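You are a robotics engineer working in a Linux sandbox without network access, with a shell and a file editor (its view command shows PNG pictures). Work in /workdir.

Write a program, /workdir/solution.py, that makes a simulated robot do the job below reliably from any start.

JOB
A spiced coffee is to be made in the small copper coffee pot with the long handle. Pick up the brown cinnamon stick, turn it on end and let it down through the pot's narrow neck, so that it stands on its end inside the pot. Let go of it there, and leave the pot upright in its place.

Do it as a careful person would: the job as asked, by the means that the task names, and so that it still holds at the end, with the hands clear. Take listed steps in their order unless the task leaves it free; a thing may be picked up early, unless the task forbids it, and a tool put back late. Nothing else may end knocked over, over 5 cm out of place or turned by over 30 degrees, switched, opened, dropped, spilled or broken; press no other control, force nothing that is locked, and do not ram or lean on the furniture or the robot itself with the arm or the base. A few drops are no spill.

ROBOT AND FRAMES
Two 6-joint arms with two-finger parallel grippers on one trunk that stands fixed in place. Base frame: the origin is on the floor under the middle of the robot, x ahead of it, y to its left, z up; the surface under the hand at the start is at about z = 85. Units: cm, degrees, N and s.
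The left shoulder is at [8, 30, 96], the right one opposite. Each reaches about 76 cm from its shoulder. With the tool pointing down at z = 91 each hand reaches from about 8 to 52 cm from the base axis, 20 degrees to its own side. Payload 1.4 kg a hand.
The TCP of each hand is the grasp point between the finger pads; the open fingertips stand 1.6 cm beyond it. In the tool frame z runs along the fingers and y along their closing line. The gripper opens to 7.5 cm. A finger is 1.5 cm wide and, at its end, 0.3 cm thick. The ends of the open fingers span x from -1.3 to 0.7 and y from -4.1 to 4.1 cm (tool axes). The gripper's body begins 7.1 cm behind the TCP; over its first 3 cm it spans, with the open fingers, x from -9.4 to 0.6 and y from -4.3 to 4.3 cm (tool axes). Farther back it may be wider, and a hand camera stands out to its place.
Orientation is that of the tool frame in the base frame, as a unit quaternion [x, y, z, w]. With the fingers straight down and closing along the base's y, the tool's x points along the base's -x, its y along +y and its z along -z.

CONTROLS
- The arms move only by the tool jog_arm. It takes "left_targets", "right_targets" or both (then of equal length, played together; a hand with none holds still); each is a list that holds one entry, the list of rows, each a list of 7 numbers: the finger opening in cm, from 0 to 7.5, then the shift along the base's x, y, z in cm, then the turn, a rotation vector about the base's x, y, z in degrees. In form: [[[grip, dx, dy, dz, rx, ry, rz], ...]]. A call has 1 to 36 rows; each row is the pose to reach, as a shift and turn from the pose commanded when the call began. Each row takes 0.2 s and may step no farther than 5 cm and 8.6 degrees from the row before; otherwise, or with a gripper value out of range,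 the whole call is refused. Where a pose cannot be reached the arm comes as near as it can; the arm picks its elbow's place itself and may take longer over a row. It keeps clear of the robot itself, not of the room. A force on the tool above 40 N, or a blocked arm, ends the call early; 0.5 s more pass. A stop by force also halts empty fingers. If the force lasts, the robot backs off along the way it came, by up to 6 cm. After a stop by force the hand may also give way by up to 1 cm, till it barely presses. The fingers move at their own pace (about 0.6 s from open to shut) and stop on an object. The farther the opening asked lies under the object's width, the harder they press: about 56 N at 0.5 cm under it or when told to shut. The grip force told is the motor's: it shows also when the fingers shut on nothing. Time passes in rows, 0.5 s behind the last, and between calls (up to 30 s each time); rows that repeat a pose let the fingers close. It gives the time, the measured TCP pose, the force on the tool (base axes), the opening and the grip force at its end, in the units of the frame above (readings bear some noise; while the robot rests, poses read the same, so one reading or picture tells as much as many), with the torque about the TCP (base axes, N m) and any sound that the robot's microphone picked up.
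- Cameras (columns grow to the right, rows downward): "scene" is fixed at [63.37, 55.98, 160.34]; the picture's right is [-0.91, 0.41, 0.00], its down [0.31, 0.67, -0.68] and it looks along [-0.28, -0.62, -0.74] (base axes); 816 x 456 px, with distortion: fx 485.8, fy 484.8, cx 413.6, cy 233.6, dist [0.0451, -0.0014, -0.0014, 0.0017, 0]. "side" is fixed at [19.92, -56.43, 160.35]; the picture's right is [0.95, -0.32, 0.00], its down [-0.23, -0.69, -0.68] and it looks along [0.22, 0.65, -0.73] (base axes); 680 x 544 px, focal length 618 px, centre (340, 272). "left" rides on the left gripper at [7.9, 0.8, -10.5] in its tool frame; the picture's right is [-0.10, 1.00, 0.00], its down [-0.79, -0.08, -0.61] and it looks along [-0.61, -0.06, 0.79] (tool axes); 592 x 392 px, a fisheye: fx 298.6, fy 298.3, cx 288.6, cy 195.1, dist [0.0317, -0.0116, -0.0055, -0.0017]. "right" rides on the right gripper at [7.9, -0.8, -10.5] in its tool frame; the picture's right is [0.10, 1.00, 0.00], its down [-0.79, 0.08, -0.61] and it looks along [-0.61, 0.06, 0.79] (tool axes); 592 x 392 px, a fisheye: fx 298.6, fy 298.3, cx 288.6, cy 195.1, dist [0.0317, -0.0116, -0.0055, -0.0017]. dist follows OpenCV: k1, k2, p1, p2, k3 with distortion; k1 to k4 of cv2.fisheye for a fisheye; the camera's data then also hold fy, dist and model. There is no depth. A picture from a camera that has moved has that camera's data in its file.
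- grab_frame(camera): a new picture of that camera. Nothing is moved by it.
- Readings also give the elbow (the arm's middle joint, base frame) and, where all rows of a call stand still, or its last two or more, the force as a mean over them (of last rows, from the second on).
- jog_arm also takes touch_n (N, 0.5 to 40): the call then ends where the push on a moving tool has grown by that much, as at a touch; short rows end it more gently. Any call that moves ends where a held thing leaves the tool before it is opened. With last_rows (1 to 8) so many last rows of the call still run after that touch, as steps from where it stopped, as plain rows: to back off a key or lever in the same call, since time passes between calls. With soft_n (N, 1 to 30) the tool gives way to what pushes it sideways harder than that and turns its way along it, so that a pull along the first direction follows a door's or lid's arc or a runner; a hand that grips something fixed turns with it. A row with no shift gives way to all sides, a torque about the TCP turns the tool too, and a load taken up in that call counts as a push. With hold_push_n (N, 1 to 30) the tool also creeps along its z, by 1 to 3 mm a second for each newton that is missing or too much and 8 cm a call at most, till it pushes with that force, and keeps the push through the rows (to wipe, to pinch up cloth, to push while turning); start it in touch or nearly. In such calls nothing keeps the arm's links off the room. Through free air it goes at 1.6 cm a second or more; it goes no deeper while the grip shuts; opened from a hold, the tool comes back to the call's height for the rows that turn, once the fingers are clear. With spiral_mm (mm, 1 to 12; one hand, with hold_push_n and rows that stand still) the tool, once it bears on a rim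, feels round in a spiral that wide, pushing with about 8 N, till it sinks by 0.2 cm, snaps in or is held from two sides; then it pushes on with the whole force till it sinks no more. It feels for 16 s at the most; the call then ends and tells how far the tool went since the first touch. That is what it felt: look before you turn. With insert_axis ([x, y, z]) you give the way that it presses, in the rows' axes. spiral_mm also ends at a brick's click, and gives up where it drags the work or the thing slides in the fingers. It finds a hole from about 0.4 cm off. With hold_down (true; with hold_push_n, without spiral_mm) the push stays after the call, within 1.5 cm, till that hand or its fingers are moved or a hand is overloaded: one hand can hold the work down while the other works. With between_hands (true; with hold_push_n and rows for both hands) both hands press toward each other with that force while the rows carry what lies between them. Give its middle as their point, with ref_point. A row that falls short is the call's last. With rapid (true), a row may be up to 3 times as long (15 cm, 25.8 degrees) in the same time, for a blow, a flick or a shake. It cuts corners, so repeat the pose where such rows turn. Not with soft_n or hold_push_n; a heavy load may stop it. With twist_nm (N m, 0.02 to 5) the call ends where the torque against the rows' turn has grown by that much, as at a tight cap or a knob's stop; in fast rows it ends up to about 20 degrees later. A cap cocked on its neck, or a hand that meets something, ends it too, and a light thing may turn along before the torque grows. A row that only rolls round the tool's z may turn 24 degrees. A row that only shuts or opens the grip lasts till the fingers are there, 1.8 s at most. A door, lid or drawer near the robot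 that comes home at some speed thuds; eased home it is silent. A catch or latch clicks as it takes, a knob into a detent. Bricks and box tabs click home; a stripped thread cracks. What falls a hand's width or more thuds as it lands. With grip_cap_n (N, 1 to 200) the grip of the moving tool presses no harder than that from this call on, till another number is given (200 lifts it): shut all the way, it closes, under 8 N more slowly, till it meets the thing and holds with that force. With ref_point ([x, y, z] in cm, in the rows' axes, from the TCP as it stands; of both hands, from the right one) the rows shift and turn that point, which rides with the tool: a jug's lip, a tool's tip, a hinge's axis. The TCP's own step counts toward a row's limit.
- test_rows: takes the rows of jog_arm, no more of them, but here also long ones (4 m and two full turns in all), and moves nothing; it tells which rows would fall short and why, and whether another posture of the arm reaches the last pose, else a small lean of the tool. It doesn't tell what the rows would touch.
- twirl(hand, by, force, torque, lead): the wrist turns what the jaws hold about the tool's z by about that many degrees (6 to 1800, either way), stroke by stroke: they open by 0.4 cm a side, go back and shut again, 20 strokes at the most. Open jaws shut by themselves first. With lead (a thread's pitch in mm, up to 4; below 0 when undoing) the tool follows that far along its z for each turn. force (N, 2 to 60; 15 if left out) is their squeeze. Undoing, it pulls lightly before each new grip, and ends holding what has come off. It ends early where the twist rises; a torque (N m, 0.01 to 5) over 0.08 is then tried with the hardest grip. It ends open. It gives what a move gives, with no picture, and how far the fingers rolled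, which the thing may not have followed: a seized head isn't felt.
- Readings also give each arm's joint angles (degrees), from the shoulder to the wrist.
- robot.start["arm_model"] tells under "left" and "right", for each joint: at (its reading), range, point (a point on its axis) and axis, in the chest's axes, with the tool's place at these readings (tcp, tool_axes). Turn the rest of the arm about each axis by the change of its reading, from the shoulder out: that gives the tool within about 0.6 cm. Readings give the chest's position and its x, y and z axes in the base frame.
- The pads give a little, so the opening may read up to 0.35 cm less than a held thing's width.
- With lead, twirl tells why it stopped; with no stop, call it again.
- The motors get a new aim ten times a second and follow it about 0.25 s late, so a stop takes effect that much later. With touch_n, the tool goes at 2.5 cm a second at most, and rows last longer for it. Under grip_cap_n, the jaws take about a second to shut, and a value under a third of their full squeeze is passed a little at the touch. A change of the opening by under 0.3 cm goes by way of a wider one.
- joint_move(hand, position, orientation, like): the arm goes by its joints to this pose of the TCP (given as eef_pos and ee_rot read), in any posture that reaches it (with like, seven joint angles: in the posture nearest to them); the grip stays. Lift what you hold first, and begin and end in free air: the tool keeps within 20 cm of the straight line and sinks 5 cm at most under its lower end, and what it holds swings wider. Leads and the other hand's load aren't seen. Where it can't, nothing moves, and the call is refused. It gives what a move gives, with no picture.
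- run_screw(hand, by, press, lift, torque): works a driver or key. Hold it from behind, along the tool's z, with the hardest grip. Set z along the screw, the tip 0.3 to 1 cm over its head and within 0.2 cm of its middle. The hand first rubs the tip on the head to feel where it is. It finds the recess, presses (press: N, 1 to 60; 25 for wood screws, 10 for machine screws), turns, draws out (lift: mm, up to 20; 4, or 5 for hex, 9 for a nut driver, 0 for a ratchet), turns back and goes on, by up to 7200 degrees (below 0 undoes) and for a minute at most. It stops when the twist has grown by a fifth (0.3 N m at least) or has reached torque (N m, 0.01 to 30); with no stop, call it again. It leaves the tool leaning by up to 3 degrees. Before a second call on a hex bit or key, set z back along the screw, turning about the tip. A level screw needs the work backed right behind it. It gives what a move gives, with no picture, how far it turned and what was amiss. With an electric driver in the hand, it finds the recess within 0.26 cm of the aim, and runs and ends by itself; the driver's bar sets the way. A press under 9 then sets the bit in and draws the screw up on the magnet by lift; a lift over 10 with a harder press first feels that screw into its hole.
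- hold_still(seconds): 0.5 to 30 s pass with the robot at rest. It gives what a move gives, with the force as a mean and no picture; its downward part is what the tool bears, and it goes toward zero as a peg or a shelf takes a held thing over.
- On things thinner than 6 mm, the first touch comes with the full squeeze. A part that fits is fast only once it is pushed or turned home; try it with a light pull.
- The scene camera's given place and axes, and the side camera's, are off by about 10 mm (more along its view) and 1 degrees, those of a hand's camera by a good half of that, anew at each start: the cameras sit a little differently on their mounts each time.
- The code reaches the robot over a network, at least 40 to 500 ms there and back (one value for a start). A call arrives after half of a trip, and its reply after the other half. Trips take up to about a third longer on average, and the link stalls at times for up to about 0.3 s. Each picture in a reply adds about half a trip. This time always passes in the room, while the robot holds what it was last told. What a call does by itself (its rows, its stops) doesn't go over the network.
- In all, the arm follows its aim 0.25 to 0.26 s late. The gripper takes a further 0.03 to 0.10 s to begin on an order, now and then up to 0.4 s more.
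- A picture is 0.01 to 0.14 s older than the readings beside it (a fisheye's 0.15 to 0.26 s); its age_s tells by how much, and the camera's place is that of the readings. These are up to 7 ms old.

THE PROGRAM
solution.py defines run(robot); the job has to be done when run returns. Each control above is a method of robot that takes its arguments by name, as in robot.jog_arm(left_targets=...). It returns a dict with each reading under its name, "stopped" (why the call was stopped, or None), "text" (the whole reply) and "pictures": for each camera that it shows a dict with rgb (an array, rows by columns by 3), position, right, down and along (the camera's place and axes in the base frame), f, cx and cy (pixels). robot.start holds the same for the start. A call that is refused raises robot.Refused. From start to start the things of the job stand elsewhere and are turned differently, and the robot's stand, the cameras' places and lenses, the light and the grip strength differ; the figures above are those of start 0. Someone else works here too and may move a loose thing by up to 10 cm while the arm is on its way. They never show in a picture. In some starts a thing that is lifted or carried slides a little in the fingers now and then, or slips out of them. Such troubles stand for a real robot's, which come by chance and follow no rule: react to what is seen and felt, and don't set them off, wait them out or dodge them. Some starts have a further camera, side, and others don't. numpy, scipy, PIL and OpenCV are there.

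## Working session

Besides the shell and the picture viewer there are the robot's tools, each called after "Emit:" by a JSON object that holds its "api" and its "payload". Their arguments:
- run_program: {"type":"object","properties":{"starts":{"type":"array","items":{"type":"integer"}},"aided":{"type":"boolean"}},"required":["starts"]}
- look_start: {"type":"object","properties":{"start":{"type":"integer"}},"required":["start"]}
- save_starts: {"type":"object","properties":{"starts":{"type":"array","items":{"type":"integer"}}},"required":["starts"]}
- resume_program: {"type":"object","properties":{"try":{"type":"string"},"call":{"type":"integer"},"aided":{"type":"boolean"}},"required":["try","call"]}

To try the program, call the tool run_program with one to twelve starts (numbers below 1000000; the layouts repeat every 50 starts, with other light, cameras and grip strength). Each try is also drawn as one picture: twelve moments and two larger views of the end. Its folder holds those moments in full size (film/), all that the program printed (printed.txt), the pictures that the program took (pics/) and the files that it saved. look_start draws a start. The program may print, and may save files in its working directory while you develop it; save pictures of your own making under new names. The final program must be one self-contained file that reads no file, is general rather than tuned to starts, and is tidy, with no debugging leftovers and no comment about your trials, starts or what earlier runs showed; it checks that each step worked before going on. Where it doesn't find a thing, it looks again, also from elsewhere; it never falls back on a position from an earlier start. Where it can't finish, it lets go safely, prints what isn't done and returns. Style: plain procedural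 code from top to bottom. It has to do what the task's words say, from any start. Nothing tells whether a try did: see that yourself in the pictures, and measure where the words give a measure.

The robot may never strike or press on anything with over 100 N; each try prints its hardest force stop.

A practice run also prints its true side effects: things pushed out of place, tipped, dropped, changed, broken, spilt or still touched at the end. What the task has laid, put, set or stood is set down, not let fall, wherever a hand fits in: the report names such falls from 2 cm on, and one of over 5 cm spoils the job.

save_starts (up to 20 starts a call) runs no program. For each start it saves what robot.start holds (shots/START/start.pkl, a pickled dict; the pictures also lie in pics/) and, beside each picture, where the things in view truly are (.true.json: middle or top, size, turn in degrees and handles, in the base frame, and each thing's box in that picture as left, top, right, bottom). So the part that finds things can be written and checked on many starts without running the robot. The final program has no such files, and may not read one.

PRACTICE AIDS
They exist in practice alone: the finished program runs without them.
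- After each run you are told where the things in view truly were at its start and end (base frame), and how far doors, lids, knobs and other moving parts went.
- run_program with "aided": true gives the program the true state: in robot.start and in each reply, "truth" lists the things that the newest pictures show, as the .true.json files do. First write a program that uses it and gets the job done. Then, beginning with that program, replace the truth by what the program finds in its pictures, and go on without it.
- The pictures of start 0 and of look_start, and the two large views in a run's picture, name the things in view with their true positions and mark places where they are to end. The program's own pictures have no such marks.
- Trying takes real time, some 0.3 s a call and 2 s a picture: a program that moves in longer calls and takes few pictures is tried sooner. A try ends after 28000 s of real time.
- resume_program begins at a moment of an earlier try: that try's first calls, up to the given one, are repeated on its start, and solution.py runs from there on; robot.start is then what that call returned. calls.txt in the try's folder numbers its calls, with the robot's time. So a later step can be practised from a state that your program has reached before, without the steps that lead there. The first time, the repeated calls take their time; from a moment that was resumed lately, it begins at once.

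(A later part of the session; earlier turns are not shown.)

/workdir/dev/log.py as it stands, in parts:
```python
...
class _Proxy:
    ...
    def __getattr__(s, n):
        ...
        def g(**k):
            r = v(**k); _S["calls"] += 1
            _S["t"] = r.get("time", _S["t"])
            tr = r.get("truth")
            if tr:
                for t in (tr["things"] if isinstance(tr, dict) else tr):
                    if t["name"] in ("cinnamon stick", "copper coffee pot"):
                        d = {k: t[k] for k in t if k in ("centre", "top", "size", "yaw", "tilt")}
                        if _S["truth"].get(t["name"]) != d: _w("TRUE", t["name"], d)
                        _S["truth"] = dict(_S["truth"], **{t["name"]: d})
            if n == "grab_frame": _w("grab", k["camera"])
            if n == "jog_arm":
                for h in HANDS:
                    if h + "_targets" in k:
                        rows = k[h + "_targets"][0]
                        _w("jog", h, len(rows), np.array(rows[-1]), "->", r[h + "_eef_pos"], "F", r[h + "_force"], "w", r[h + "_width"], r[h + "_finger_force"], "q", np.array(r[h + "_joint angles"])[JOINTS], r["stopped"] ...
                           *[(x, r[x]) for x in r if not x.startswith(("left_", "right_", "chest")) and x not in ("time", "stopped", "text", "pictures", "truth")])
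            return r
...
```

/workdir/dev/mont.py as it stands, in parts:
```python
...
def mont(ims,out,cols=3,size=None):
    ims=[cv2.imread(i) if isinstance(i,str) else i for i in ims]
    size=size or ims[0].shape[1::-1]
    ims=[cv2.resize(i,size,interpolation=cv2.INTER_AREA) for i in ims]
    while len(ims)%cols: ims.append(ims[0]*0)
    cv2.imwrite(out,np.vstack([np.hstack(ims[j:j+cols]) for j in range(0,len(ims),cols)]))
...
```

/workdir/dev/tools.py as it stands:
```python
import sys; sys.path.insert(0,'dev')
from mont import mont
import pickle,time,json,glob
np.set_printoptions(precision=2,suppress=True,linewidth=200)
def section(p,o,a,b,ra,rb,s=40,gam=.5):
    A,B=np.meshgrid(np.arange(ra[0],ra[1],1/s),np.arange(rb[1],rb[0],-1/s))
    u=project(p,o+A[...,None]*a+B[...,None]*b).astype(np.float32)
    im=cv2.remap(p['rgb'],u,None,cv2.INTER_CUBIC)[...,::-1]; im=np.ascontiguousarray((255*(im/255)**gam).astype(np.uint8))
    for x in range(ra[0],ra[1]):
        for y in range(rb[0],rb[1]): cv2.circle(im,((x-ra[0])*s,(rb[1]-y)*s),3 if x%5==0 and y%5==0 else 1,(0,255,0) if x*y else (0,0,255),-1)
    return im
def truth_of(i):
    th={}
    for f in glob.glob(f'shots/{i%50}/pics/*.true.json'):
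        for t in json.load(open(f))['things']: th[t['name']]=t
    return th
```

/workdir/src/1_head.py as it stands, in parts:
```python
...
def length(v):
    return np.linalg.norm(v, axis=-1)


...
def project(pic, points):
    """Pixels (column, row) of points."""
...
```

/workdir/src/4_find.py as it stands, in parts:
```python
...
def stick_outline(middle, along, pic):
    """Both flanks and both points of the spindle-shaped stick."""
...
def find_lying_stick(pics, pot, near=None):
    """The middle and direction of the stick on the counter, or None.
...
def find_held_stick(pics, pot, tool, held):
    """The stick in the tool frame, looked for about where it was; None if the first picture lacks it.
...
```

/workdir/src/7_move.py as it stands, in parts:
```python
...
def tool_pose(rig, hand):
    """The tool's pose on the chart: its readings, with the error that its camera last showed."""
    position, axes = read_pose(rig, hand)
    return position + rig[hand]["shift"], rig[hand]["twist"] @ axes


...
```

```bash
cd /workdir && sed -i 's/not x.startswith(("left_", "right_", "chest"))/not x.startswith(("left_", "right_", "chest", "left joints", "right joints"))/' dev/log.py; sed 's/("left joints allow.*//; s/("right joints allow.*//' runs/007_start0/dbg.txt | sed -n '121,215p' | cut -c1-230; grep "out of reach" runs/007_start0/dbg.txt | cut -c150-700
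```

```text
  96.6  48    < settle [-0.02  0.06  0.2 ]
  96.6  48    > settle  left [50.31 -0.29 95.65] z[-0.01 -0.84 -0.54]y[ 1.   -0.01  0.  ] 0.35 [ 4.87 -0.03  4.73] 
  99.5  49      TRUE cinnamon stick {'centre': [50.5, -1.2, 93.4], 'size': [8.0, 1.2, 1.2], 'yaw': 83.0, 'tilt': 87}
  99.5  49      jog left 10 [ 0.    0.06 -0.21 -3.69  0.16  0.15  0.06] -> [50.51, -0.5, 96.54] F [4.3, -1.6, 1.6] w 0.98 56.4 q [ 22.8  39.1  67.8  40.   38.2 -53.8]  
  99.5  49    < settle [ 0.08 -0.06  0.21]
  99.5  49    > settle  left [50.31 -0.41 93.15] z[-0.01 -0.84 -0.54]y[ 1.   -0.01  0.  ] 0.25 [ 4.87 -0.03  4.73] 
 102.1  50      TRUE cinnamon stick {'centre': [50.5, -1.2, 91.7], 'size': [8.0, 1.2, 1.2], 'yaw': 72.0, 'tilt': 88}
 102.1  50      jog left 8 [ 0.   -0.03 -0.1  -2.68  0.27  0.39  0.05] -> [50.47, -0.54, 94.82] F [2.0, -0.8, 0.1] w 0.98 56.8 q [ 22.9  39.2  71.7  35.6  38.2 -53.8]  
 103.8  51      TRUE cinnamon stick {'centre': [50.6, -1.2, 91.3], 'size': [8.0, 1.2, 1.2], 'yaw': 80.0, 'tilt': 88}
 103.8  51      jog left 4 [ 0.    0.01 -0.02 -0.96  0.43  0.76  0.15] -> [50.48, -0.6, 94.34] F [-1.1, 1.6, 0.3] w 0.98 55.6 q [ 22.9  39.8  71.8  35.3  38.2 -53.8]  
 105.3  52      TRUE cinnamon stick {'centre': [50.4, -1.2, 90.8], 'size': [8.0, 1.2, 1.2], 'yaw': 95.0, 'tilt': 87}
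 105.3  52      jog left 3 [ 0.   -0.03 -0.   -0.42  0.27  0.39  0.15] -> [50.37, -0.61, 93.88] F [-0.3, 1.0, 2.2] w 0.98 55.6 q [ 23.   39.8  72.6  34.5  38.3 -53.1]  
 105.3  52    < settle [-0.11 -0.03  0.04]
 105.3  53    TRUE cinnamon stick {'centre': [50.4, -1.2, 90.8], 'size': [8.0, 1.2, 1.2], 'yaw': 96.0, 'tilt': 87}
 105.3  53    grab left
 105.3  53    < place_on_chart True
 105.3  53    err left [ 0.14  0.46 -0.6 ] [1.03 2.54 1.08] tool ([50.51 -0.15 93.28],z[-0.   -0.84 -0.54]y[ 1.  0. -0.])
 105.3  53    > sight_pot  left pic 
 105.3  53      err left [ 0.09  0.9  -0.62] [1.03 2.54 1.08] tool ([50.46  0.29 93.26],z[-0.   -0.84 -0.54]y[ 1.  0. -0.])
 105.3  53    < sight_pot True
 105.3  53    > settle  left [50.3  -0.46 91.9 ] z[-0.01 -0.84 -0.54]y[ 1.   -0.01  0.  ] 0.20 [ 4.87 -0.03  4.73] {tries=3}
 108.4  54      TRUE cinnamon stick {'centre': [50.3, -1.8, 89.4], 'size': [8.0, 1.2, 1.2], 'yaw': 97.0, 'tilt': 87}
 108.4  54      jog left 6 [ 0.   -0.14 -0.73 -1.37  0.37 -0.16 -0.32] -> [50.28, -1.27, 92.54] F [-0.8, 1.5, 1.0] w 0.98 55.9 q [ 23.8  41.   73.5  32.2  38.9 -52.5]  
 108.4  54    < settle [0.03 0.1  0.01]
 108.4  55    TRUE cinnamon stick {'centre': [50.3, -1.8, 89.4], 'size': [8.0, 1.2, 1.2], 'yaw': 98.0, 'tilt': 87}
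 108.4  55    grab left
 108.4  55    < place_on_chart True
 108.4  55    err left [ 0.14  0.5  -0.6 ] [1.05 2.54 1.19] tool ([50.42 -0.77 91.94],z[-0.   -0.84 -0.54]y[ 1.   -0.   -0.01])
 108.4  56    grab scene
 108.4  57    grab right
 108.4  57    < place_on_chart True
 108.4  57    err right [ 0.08  0.69 -0.48] [-1.38 -0.44  1.12] tool ([ 32.24 -29.34 111.59],z[ 0.52  0.35 -0.78]y[-0.59  0.81 -0.03])
 108.4  58    grab side
 113.6  59    TRUE cinnamon stick {'centre': [50.5, -2.9, 89.2], 'size': [8.0, 1.2, 1.2], 'yaw': 88.0, 'tilt': 72}
 113.6  59    TRUE copper coffee pot {'centre': [48.1, -6.4, 90.4], 'size': [16.6, 6.4, 10.7], 'yaw': -117.0, 'tilt': 0}
 113.6  59    jog left 5 [1.9 0.  0.  0.  0.  0.  0. ] -> [50.36, -1.33, 92.55] F [-0.3, 1.1, 1.3] w 1.88 0.0 q [ 23.8  41.1  73.6  31.8  38.8 -52.4]  
 113.6  60    grab left
 113.6  60    < place_on_chart True
 113.6  60    err left [ 0.12  0.48 -0.59] [1.11 2.44 1.23] tool ([50.48 -0.85 91.96],z[-0.   -0.84 -0.54]y[ 1. -0. -0.])
 113.6  61    grab scene
 113.6  62    grab right
 113.6  62    < place_on_chart True
 113.6  62    err right [ 0.07  0.69 -0.48] [-1.38 -0.43  1.12] tool ([ 32.23 -29.34 111.59],z[ 0.52  0.35 -0.78]y[-0.59  0.81 -0.03])
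 113.6  63    grab side
 113.6  63    > settle  left [50.31 -0.28 95.9 ] z[-0.01 -0.84 -0.54]y[ 1.   -0.01  0.  ] 1 {tries=1}
 119.6  64      TRUE copper coffee pot {'centre': [48.1, -6.3, 90.4], 'size': [16.6, 6.4, 10.7], 'yaw': -117.0, 'tilt': 0}
 119.6  64      jog left 11 [ 1.9  -0.15  0.57  4.    0.08 -0.13 -0.32] -> [49.89, -0.83, 94.59] F [-0.7, -0.5, -1.9] w 1.9 0.1 q [ 23.5  40.6  68.6  40.1  38.7 -53.6]  
 119.6  64    < settle [-0.33 -0.05 -1.92]
 119.6  64  > survey  ((38,17,106,-22,22)) 
 119.6  64    > travel  left [22.85  5.79 79.47 70.07 89.77 -0.32] 12 
 125.5  65      jog left 25 [  1.9  -12.01  17.34  11.96  28.89  19.41  66.7 ] -> [38.2, 16.47, 107.4] F [0.6, -0.5, -0.5] w 1.9 0.1 q [23.1  7.1 76.1 72.1 90.2 -1.7]  
 127.9  66    jog left 5 [7.5 0.  0.  0.  0.  0.  0. ] -> [38.11, 16.53, 107.42] F [-1.6, 0.1, -1.7] w 7.5 0.0 q [23.1  7.  76.1 72.4 90.2 -1.7]  
 127.9  67    grab left
 127.9  67    > travel  left [-11.84 -15.62  89.49  76.27  62.04 -39.24] 12 
 132.2  68      jog left 14 [  7.5   -6.06  13.47   4.6   -8.48 -13.05 -10.49] -> [32.24, 30.15, 112.41] F [1.3, -1.1, 1.4] w 7.5 0.1 q [-11.9 -15.1  88.2  76.4  62.5 -38.3]  
 132.2  68    > travel  right [20.33  7.44 77.28 73.19 88.45  0.03] 12 
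 135.7  69      jog right 13 [  7.5    5.75  12.36  -5.58  -6.54  16.19 -13.56] -> [37.52, -17.71, 106.55] F [-2.8, -1.7, -2.6] w 7.5 0.1 q [20.4  6.4 78.3 73.  88.1 -0.1]  
 135.7  70    grab right
 135.7  70    > travel  right [-11.84 -15.61  89.48  76.29  62.03 -39.25] 12 
 139.6  71      jog right 12 [  7.5   -5.51 -12.3    5.43   6.84 -16.43  13.41] -> [32.61, -29.88, 111.84] F [2.5, 1.0, 2.2] w 7.5 0.0 q [-10.9 -14.7  89.3  75.3  62.9 -38.2]  
 139.6  72    grab scene
 139.6  73    grab right
 139.6  74    grab left
 139.6  75    grab side
 139.6  75    err right [ 0.1   0.77 -0.5 ] [-1.33 -0.35  1.35] tool ([ 32.71 -29.11 111.34],z[ 0.52  0.36 -0.78]y[-0.59  0.81 -0.02])
 139.6  75    err left [ 0.3  -0.38 -0.61] [-0.82  1.48  1.45] tool ([ 32.52  29.78 111.79],z[ 0.52 -0.36 -0.77]y[ 0.54  0.84 -0.03])
 139.6  75    < find_pot {foot=[50.41 -1.6  85.  ] handle=242.00}
 139.6  75    < find_lying_stick {middle=[69.65 45.31 85.6 ] along=[-0.04  1.    0.  ]}
 139.6  75  < survey ({middle=[69.65 45.31 85.6 ] along=[-0.04  1.    0.  ]},(pic,pic,pic,pic,pic,pic))
 139.6  75  > plan_grip  {middle=[69.65 45.31 85.6 ] along=[-0.04  1.    0.  ]} 
 139.6  75  < plan_grip ({hand=left position=[68.77 46.73 86.91] axes=z[ 0.52  0.15 -0.84]y[0.85 0.04 0.53] middle=[69.65 45.31 85.6 ] angle=92.43 roll=-32.00 slant=7.50 shift=1.20 cost=15.47},{hand=left position=[42.59 12.38 87.1
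 139.6  75  > pick_up  {hand=left position=[68.77 46.73 86.91] axes=z[ 0.52  0.15 -0.84]y[0.85 0.04 0.53] middle=[69.65 45.31 85.6 ] angle=92.43 roll=-32.00 slant=7.50 shift=1.20 cost=15.47} 
 139.6  75    > travel  left [-10.78  51.    44.37  38.8   92.67 -98.59] 12 
 154.1  76      jog left 28 [  3.2   36.68  17.03 -12.24  62.87 -14.75 -31.2 ] -> [68.48, 47.04, 100.51] F [-6.7, -0.4, -1.9] w 3.2 0.1 q [-10.9  49.5  46.1  38.7  91.9 -98.3]  
 154.1  77    grab left
 154.1  77    < place_on_chart True
 154.1  77    err left [ 0.06 -0.58 -0.86] [-1.8   1.01  1.  ] tool ([68.54 46.46 99.65],z[ 0.68  0.16 -0.71]y[0.72 0.02 0.69])
 154.1  78    grab scene
 154.1  79    grab right
 154.1  79    < place_on_chart True
 154.1  79    err right [ 0.07  0.76 -0.52] [-1.4  -0.37  1.25] tool ([ 32.65 -29.13 111.29],z[ 0.52  0.36 -0.78]y[-0.59  0.81 -0.02])
 154.1  80    grab side
 154.1  80    < find_pot {foot=[50.49 -1.53 85.  ] handle=244.00}
 154.1  80    < find_lying_stick None
 154.1  80    ! pick_up RuntimeError('things are no longer where they were')
 154.1  80  > survey  ((38,17,106,-22,22)) 
 154.1  80    > travel  left [22.22  7.67 76.14 73.9  91.61 -1.5 ] 12 
 164.6  81      jog left 27 [  3.2  -30.54 -29.45   6.37 -49.84  18.8   49.89] -> [38.41, 17.64, 106.12] F [2.4, -0.4, 0.8] w 3.2 0.0 q [21.8  8.6 76.7 73.  91.3 -2.6]  
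 166.9  82    jog left 5 [7.5 0.  0.  0.  0.  0.  0. ] -> [38.22, 17.68, 106.09] F [1.8, -0.4, -0.3] w 7.48 0.0 q [21.8  8.4 76.9 73.2 91.1 -2.6]  
 166.9  83    grab left
 166.9  83    > travel  left [-11.84 -15.62  89.49  76.27  62.04 -39.24] 12 
 170.9  84      jog left 12 [  7.5   -6.22  12.33   5.87 -10.83 -15.23 -11.4 ] -> [32.09, 30.07, 112.23] F [2.0, -0.7, 2.0] w 7.48 0.0 q [-12.1 -15.7  89.2  76.2  61.9 -38.9]  
 170.9  84    > travel  right [20.22  7.35 77.3  73.2  88.46  0.05] 12 
 174.4  85      jog right 13 [  7.5    5.39  12.12  -5.22  -6.96  16.12 -13.56] -> [37.56, -17.74, 106.82] F [-1.7, -1.3, -1.6] w 7.5 0.1 q [20.4  6.5 77.7 73.4 88.3 -0.1]  
 174.4  86    grab right
5  31.6  87.   59.6 -56.5]  ('left hand out of reach, approached as far as the arm can', 'row 10 (row 10: joint 4 at its end (1 is at the shoulder); short by 0.4 cm and 2.0 degrees)') ("left joints allow a turn about the tool's z of", [60.0, 0.0])
```

```bash
cd /workdir && ls runs/007_start0/pics | grep png | tr '\n' ' '; cat dev/mont.py
```

```text
000_left.png 000_right.png 000_scene.png 000_side.png 004_left.png 008_right.png 010_right.png 014_left.png 017_scene.png 018_right.png 019_left.png 020_side.png 023_left.png 024_scene.png 025_right.png 026_side.png 029_left.png 030_scene.png 031_right.png 032_side.png 035_left.png 047_left.png 048_scene.png 049_right.png 050_side.png 053_left.png 054_scene.png 055_right.png 056_side.png 066_left.png 069_left.png 070_scene.png 071_right.png 072_side.png 074_left.png 075_scene.png 076_right.png 077_side.png 082_left.png 086_right.png 089_scene.png 090_right.png 091_left.png 092_side.png 095_left.png 096_scene.png 097_right.png 098_side.png 102_left.png 106_right.png 108_scene.png 109_right.png 110_left.png 111_side.png 114_left.png 115_scene.png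 116_right.png 117_side.png 121_left.png 124_right.png 127_scene.png 128_right.png 129_left.png 130_side.png 133_left.png 134_scene.png 135_right.png 136_side.png 140_left.png 143_right.png 145_scene.png 146_right.png 147_left.png 148_side.png 151_left.png 152_scene.png 153_right.png 154_side.png import sys,cv2,numpy as np
def mont(ims,out,cols=3,size=None):
    ims=[cv2.imread(i) if isinstance(i,str) else i for i in ims]
    size=size or ims[0].shape[1::-1]
    ims=[cv2.resize(i,size,interpolation=cv2.INTER_AREA) for i in ims]
    while len(ims)%cols: ims.append(ims[0]*0)
    cv2.imwrite(out,np.vstack([np.hstack(ims[j:j+cols]) for j in range(0,len(ims),cols)]))
if __name__=='__main__':
    ims=[]
    for f in sys.argv[4:]:
        im=cv2.imread(f); cv2.putText(im,f.split('/')[-1][:-4],(5,20),0,.7,(0,255,255),2); ims.append(im)
    w=int(sys.argv[3])
    mont(ims,sys.argv[1],int(sys.argv[2]),(w,int(w*ims[0].shape[0]/ims[0].shape[1])))
```

```bash
cd /workdir && python3 dev/mont.py pics/a.png 3 520 runs/007_start0/pics/{029,035,047,053,066,069,074,082,091}_left.png; python3 - <<'EOF'
import cv2,sys
sys.path.insert(0,'dev')
from mont import mont
d='runs/007_start0/pics/'
ims=[cv2.imread(d+f'{n}_scene.png')[190:310,290:410] for n in ('054','070','075','089')]
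import json,numpy as np
ims+=[cv2.imread(d+f'{n}_side.png')[190:330,340:480] for n in ('056','072','077','092')]
ims=[cv2.resize((255*(i/255)**.6).astype('uint8'),(380,380),interpolation=cv2.INTER_CUBIC) for i in ims]
mont(ims,'pics/b.png',4)
EOF
```

```text
(no output)
```

View /workdir/pics/a.png

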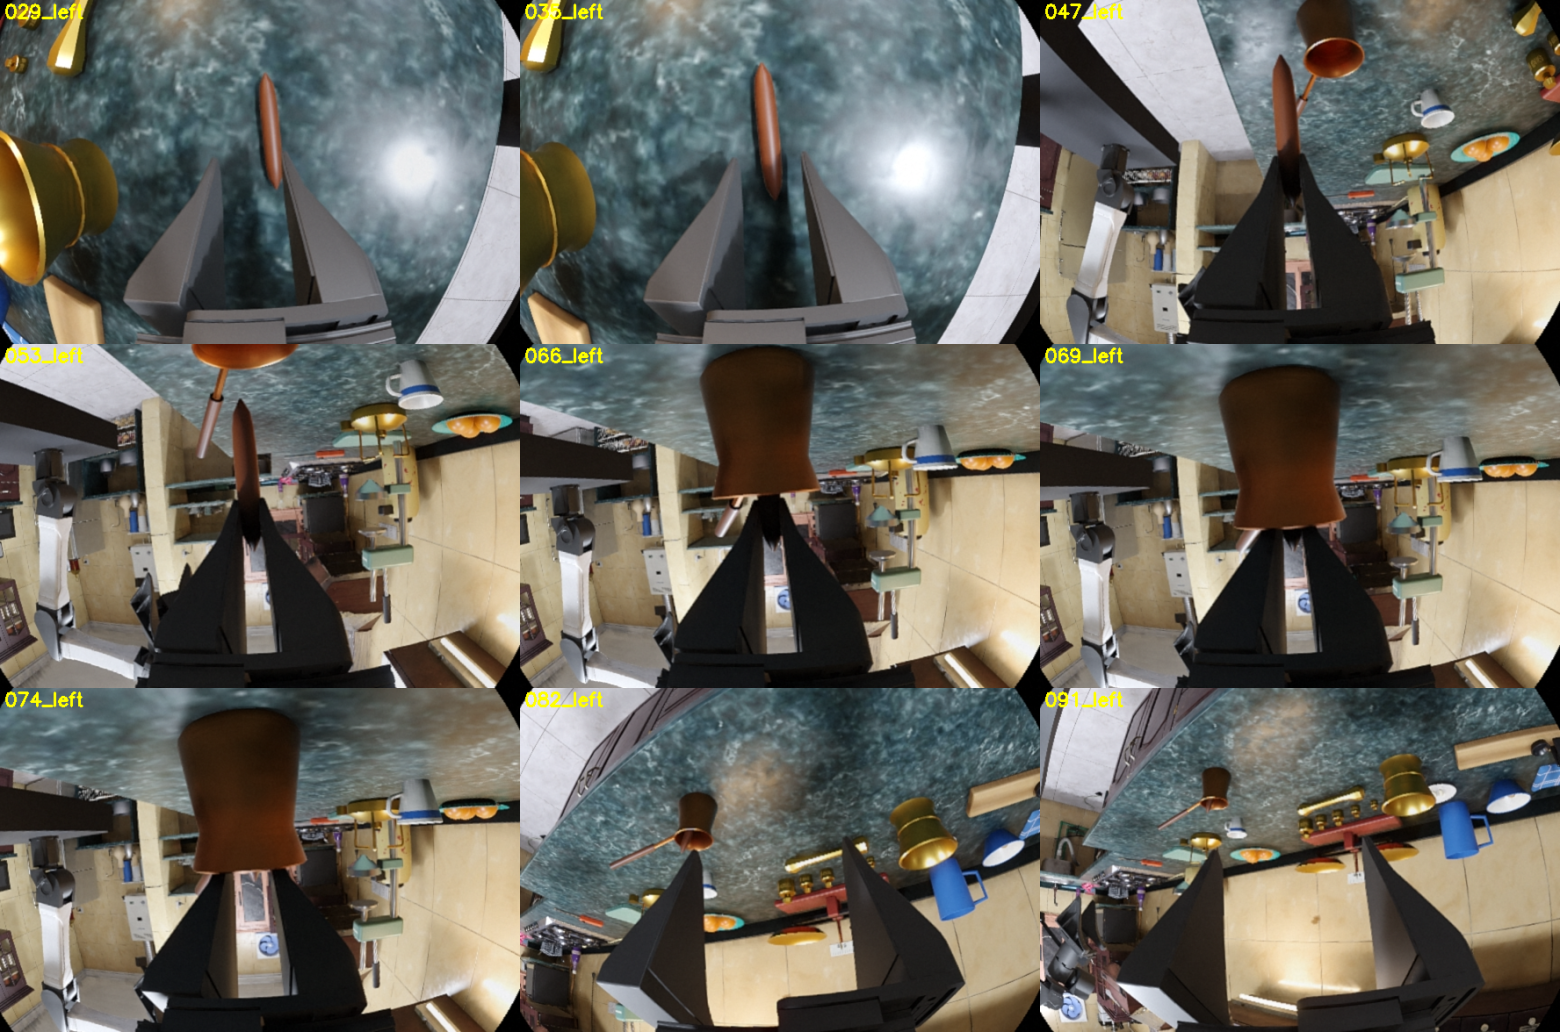

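View /workdir/pics/b.png

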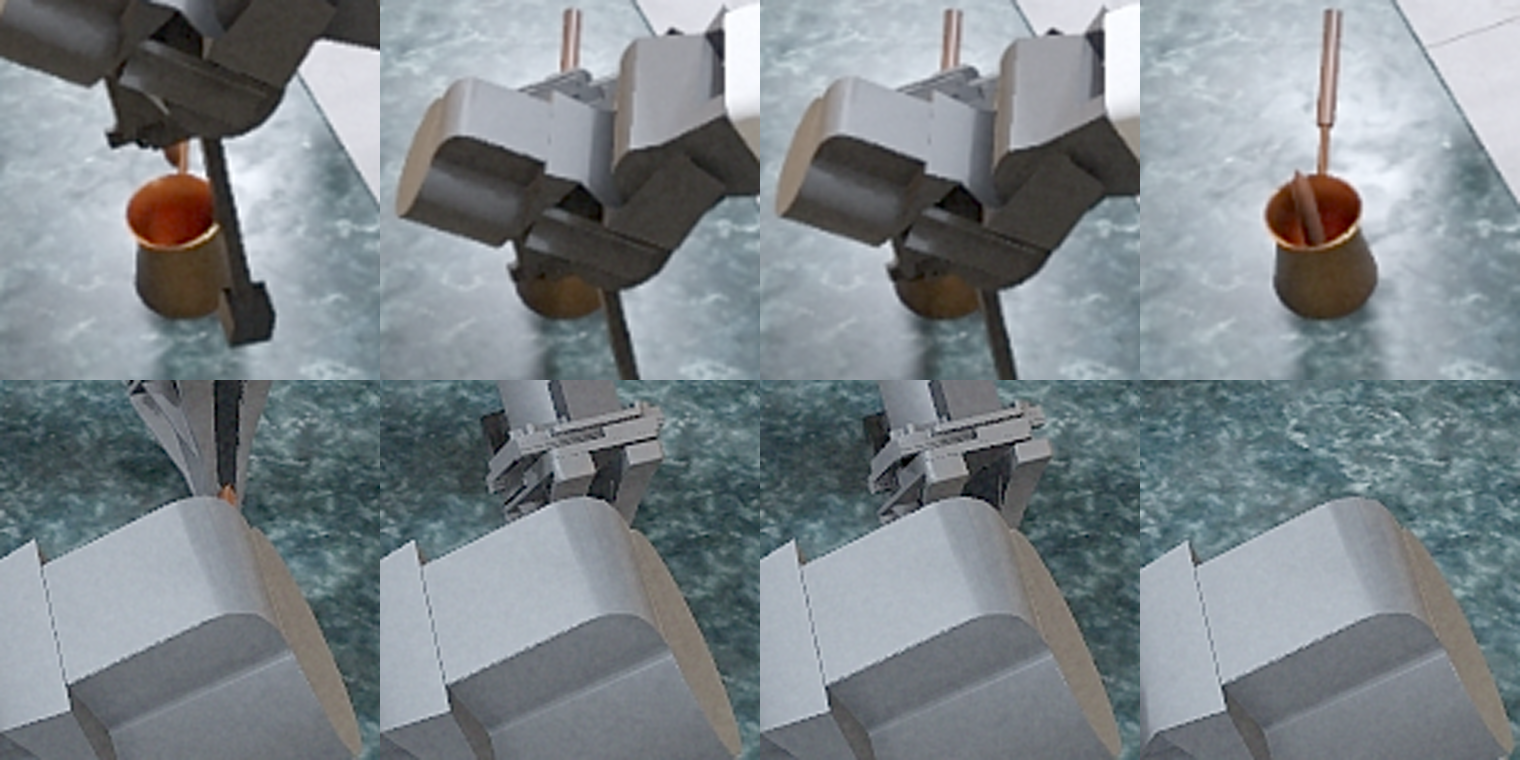

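```bash
cd /workdir && cat >> dev/tools.py <<'EOF'
def fat(v):
    if isinstance(v,dict): return {k:(x.astype(np.float32) if k in('rgb','bare','room') else tuple(c.astype(np.float32) for c in x) if k=='chart' else fat(x)) for k,x in v.items()}
    if isinstance(v,(list,tuple)): return type(v)(fat(x) for x in v)
    return v
def snap(f):
    a,k,t=pickle.load(open(f,'rb')); return fat(a),fat(k),t
def crop(pic,centre,cm=7,size=300,pts=(),gam=.6,image=None):
    u=project(pic,np.array(centre,float)); r=cm*pic['f']/length(centre-pic['at']); s=size/2/r
    M=np.array([[s,0,size/2-s*u[0]],[0,s,size/2-s*u[1]]])
    src=pic['rgb'][...,::-1] if image is None else np.dstack([np.nan_to_num(image)*255]*3)
    im=cv2.warpAffine(src.astype(np.float32),M,(size,size),flags=cv2.INTER_CUBIC).clip(0,255)
    im=np.ascontiguousarray((255*(im/255)**gam).astype(np.uint8))
    for P,c in zip(pts,[(0,255,0),(255,255,0),(255,0,255)]):
        for p in (project(pic,np.reshape(P,(-1,3)))-u)*s+size/2: cv2.circle(im,(int(round(p[0])),int(round(p[1]))),1,c,-1)
    return im
def label(im,t):
    cv2.putText(im,str(t),(3,14),0,.45,(0,0,0),3); cv2.putText(im,str(t),(3,14),0,.45,(0,255,255),1); return im
EOF
cat > dev/load.py <<'EOF'
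import glob
exec(''.join(open(f).read() for f in sorted(glob.glob('src/*.py')))+open('dev/tools.py').read())
EOF
python3 - <<'EOF'
exec(open('dev/load.py').read())
ims=[]
for n in ('040','045'):
    (rig,hand,pics,held),_,t=snap(f'runs/007_start0/snap_{n}_check_held.pkl')
    p,R=tool_pose(rig,hand); h=find_held_stick(pics,rig['pot'],(p,R),held)
    for pic in pics: ims.append(crop(pic,p+R@h['middle'],6,380,[stick_outline(p+R@h['middle'],R@h['along'],pic)[0]]))
(pics,pot),_,t=snap('runs/007_start0/snap_075_find_lying_stick.pkl')
s=find_lying_stick(pics,pot)
for pic in [pics[0],pics[1],pics[4],pics[5]]: ims.append(crop(pic,s['middle'],9,380,[stick_outline(s['middle'],s['along'],pic)[0]]))
mont(ims,'pics/a.png',4)
EOF
```

```text
(no output)
```

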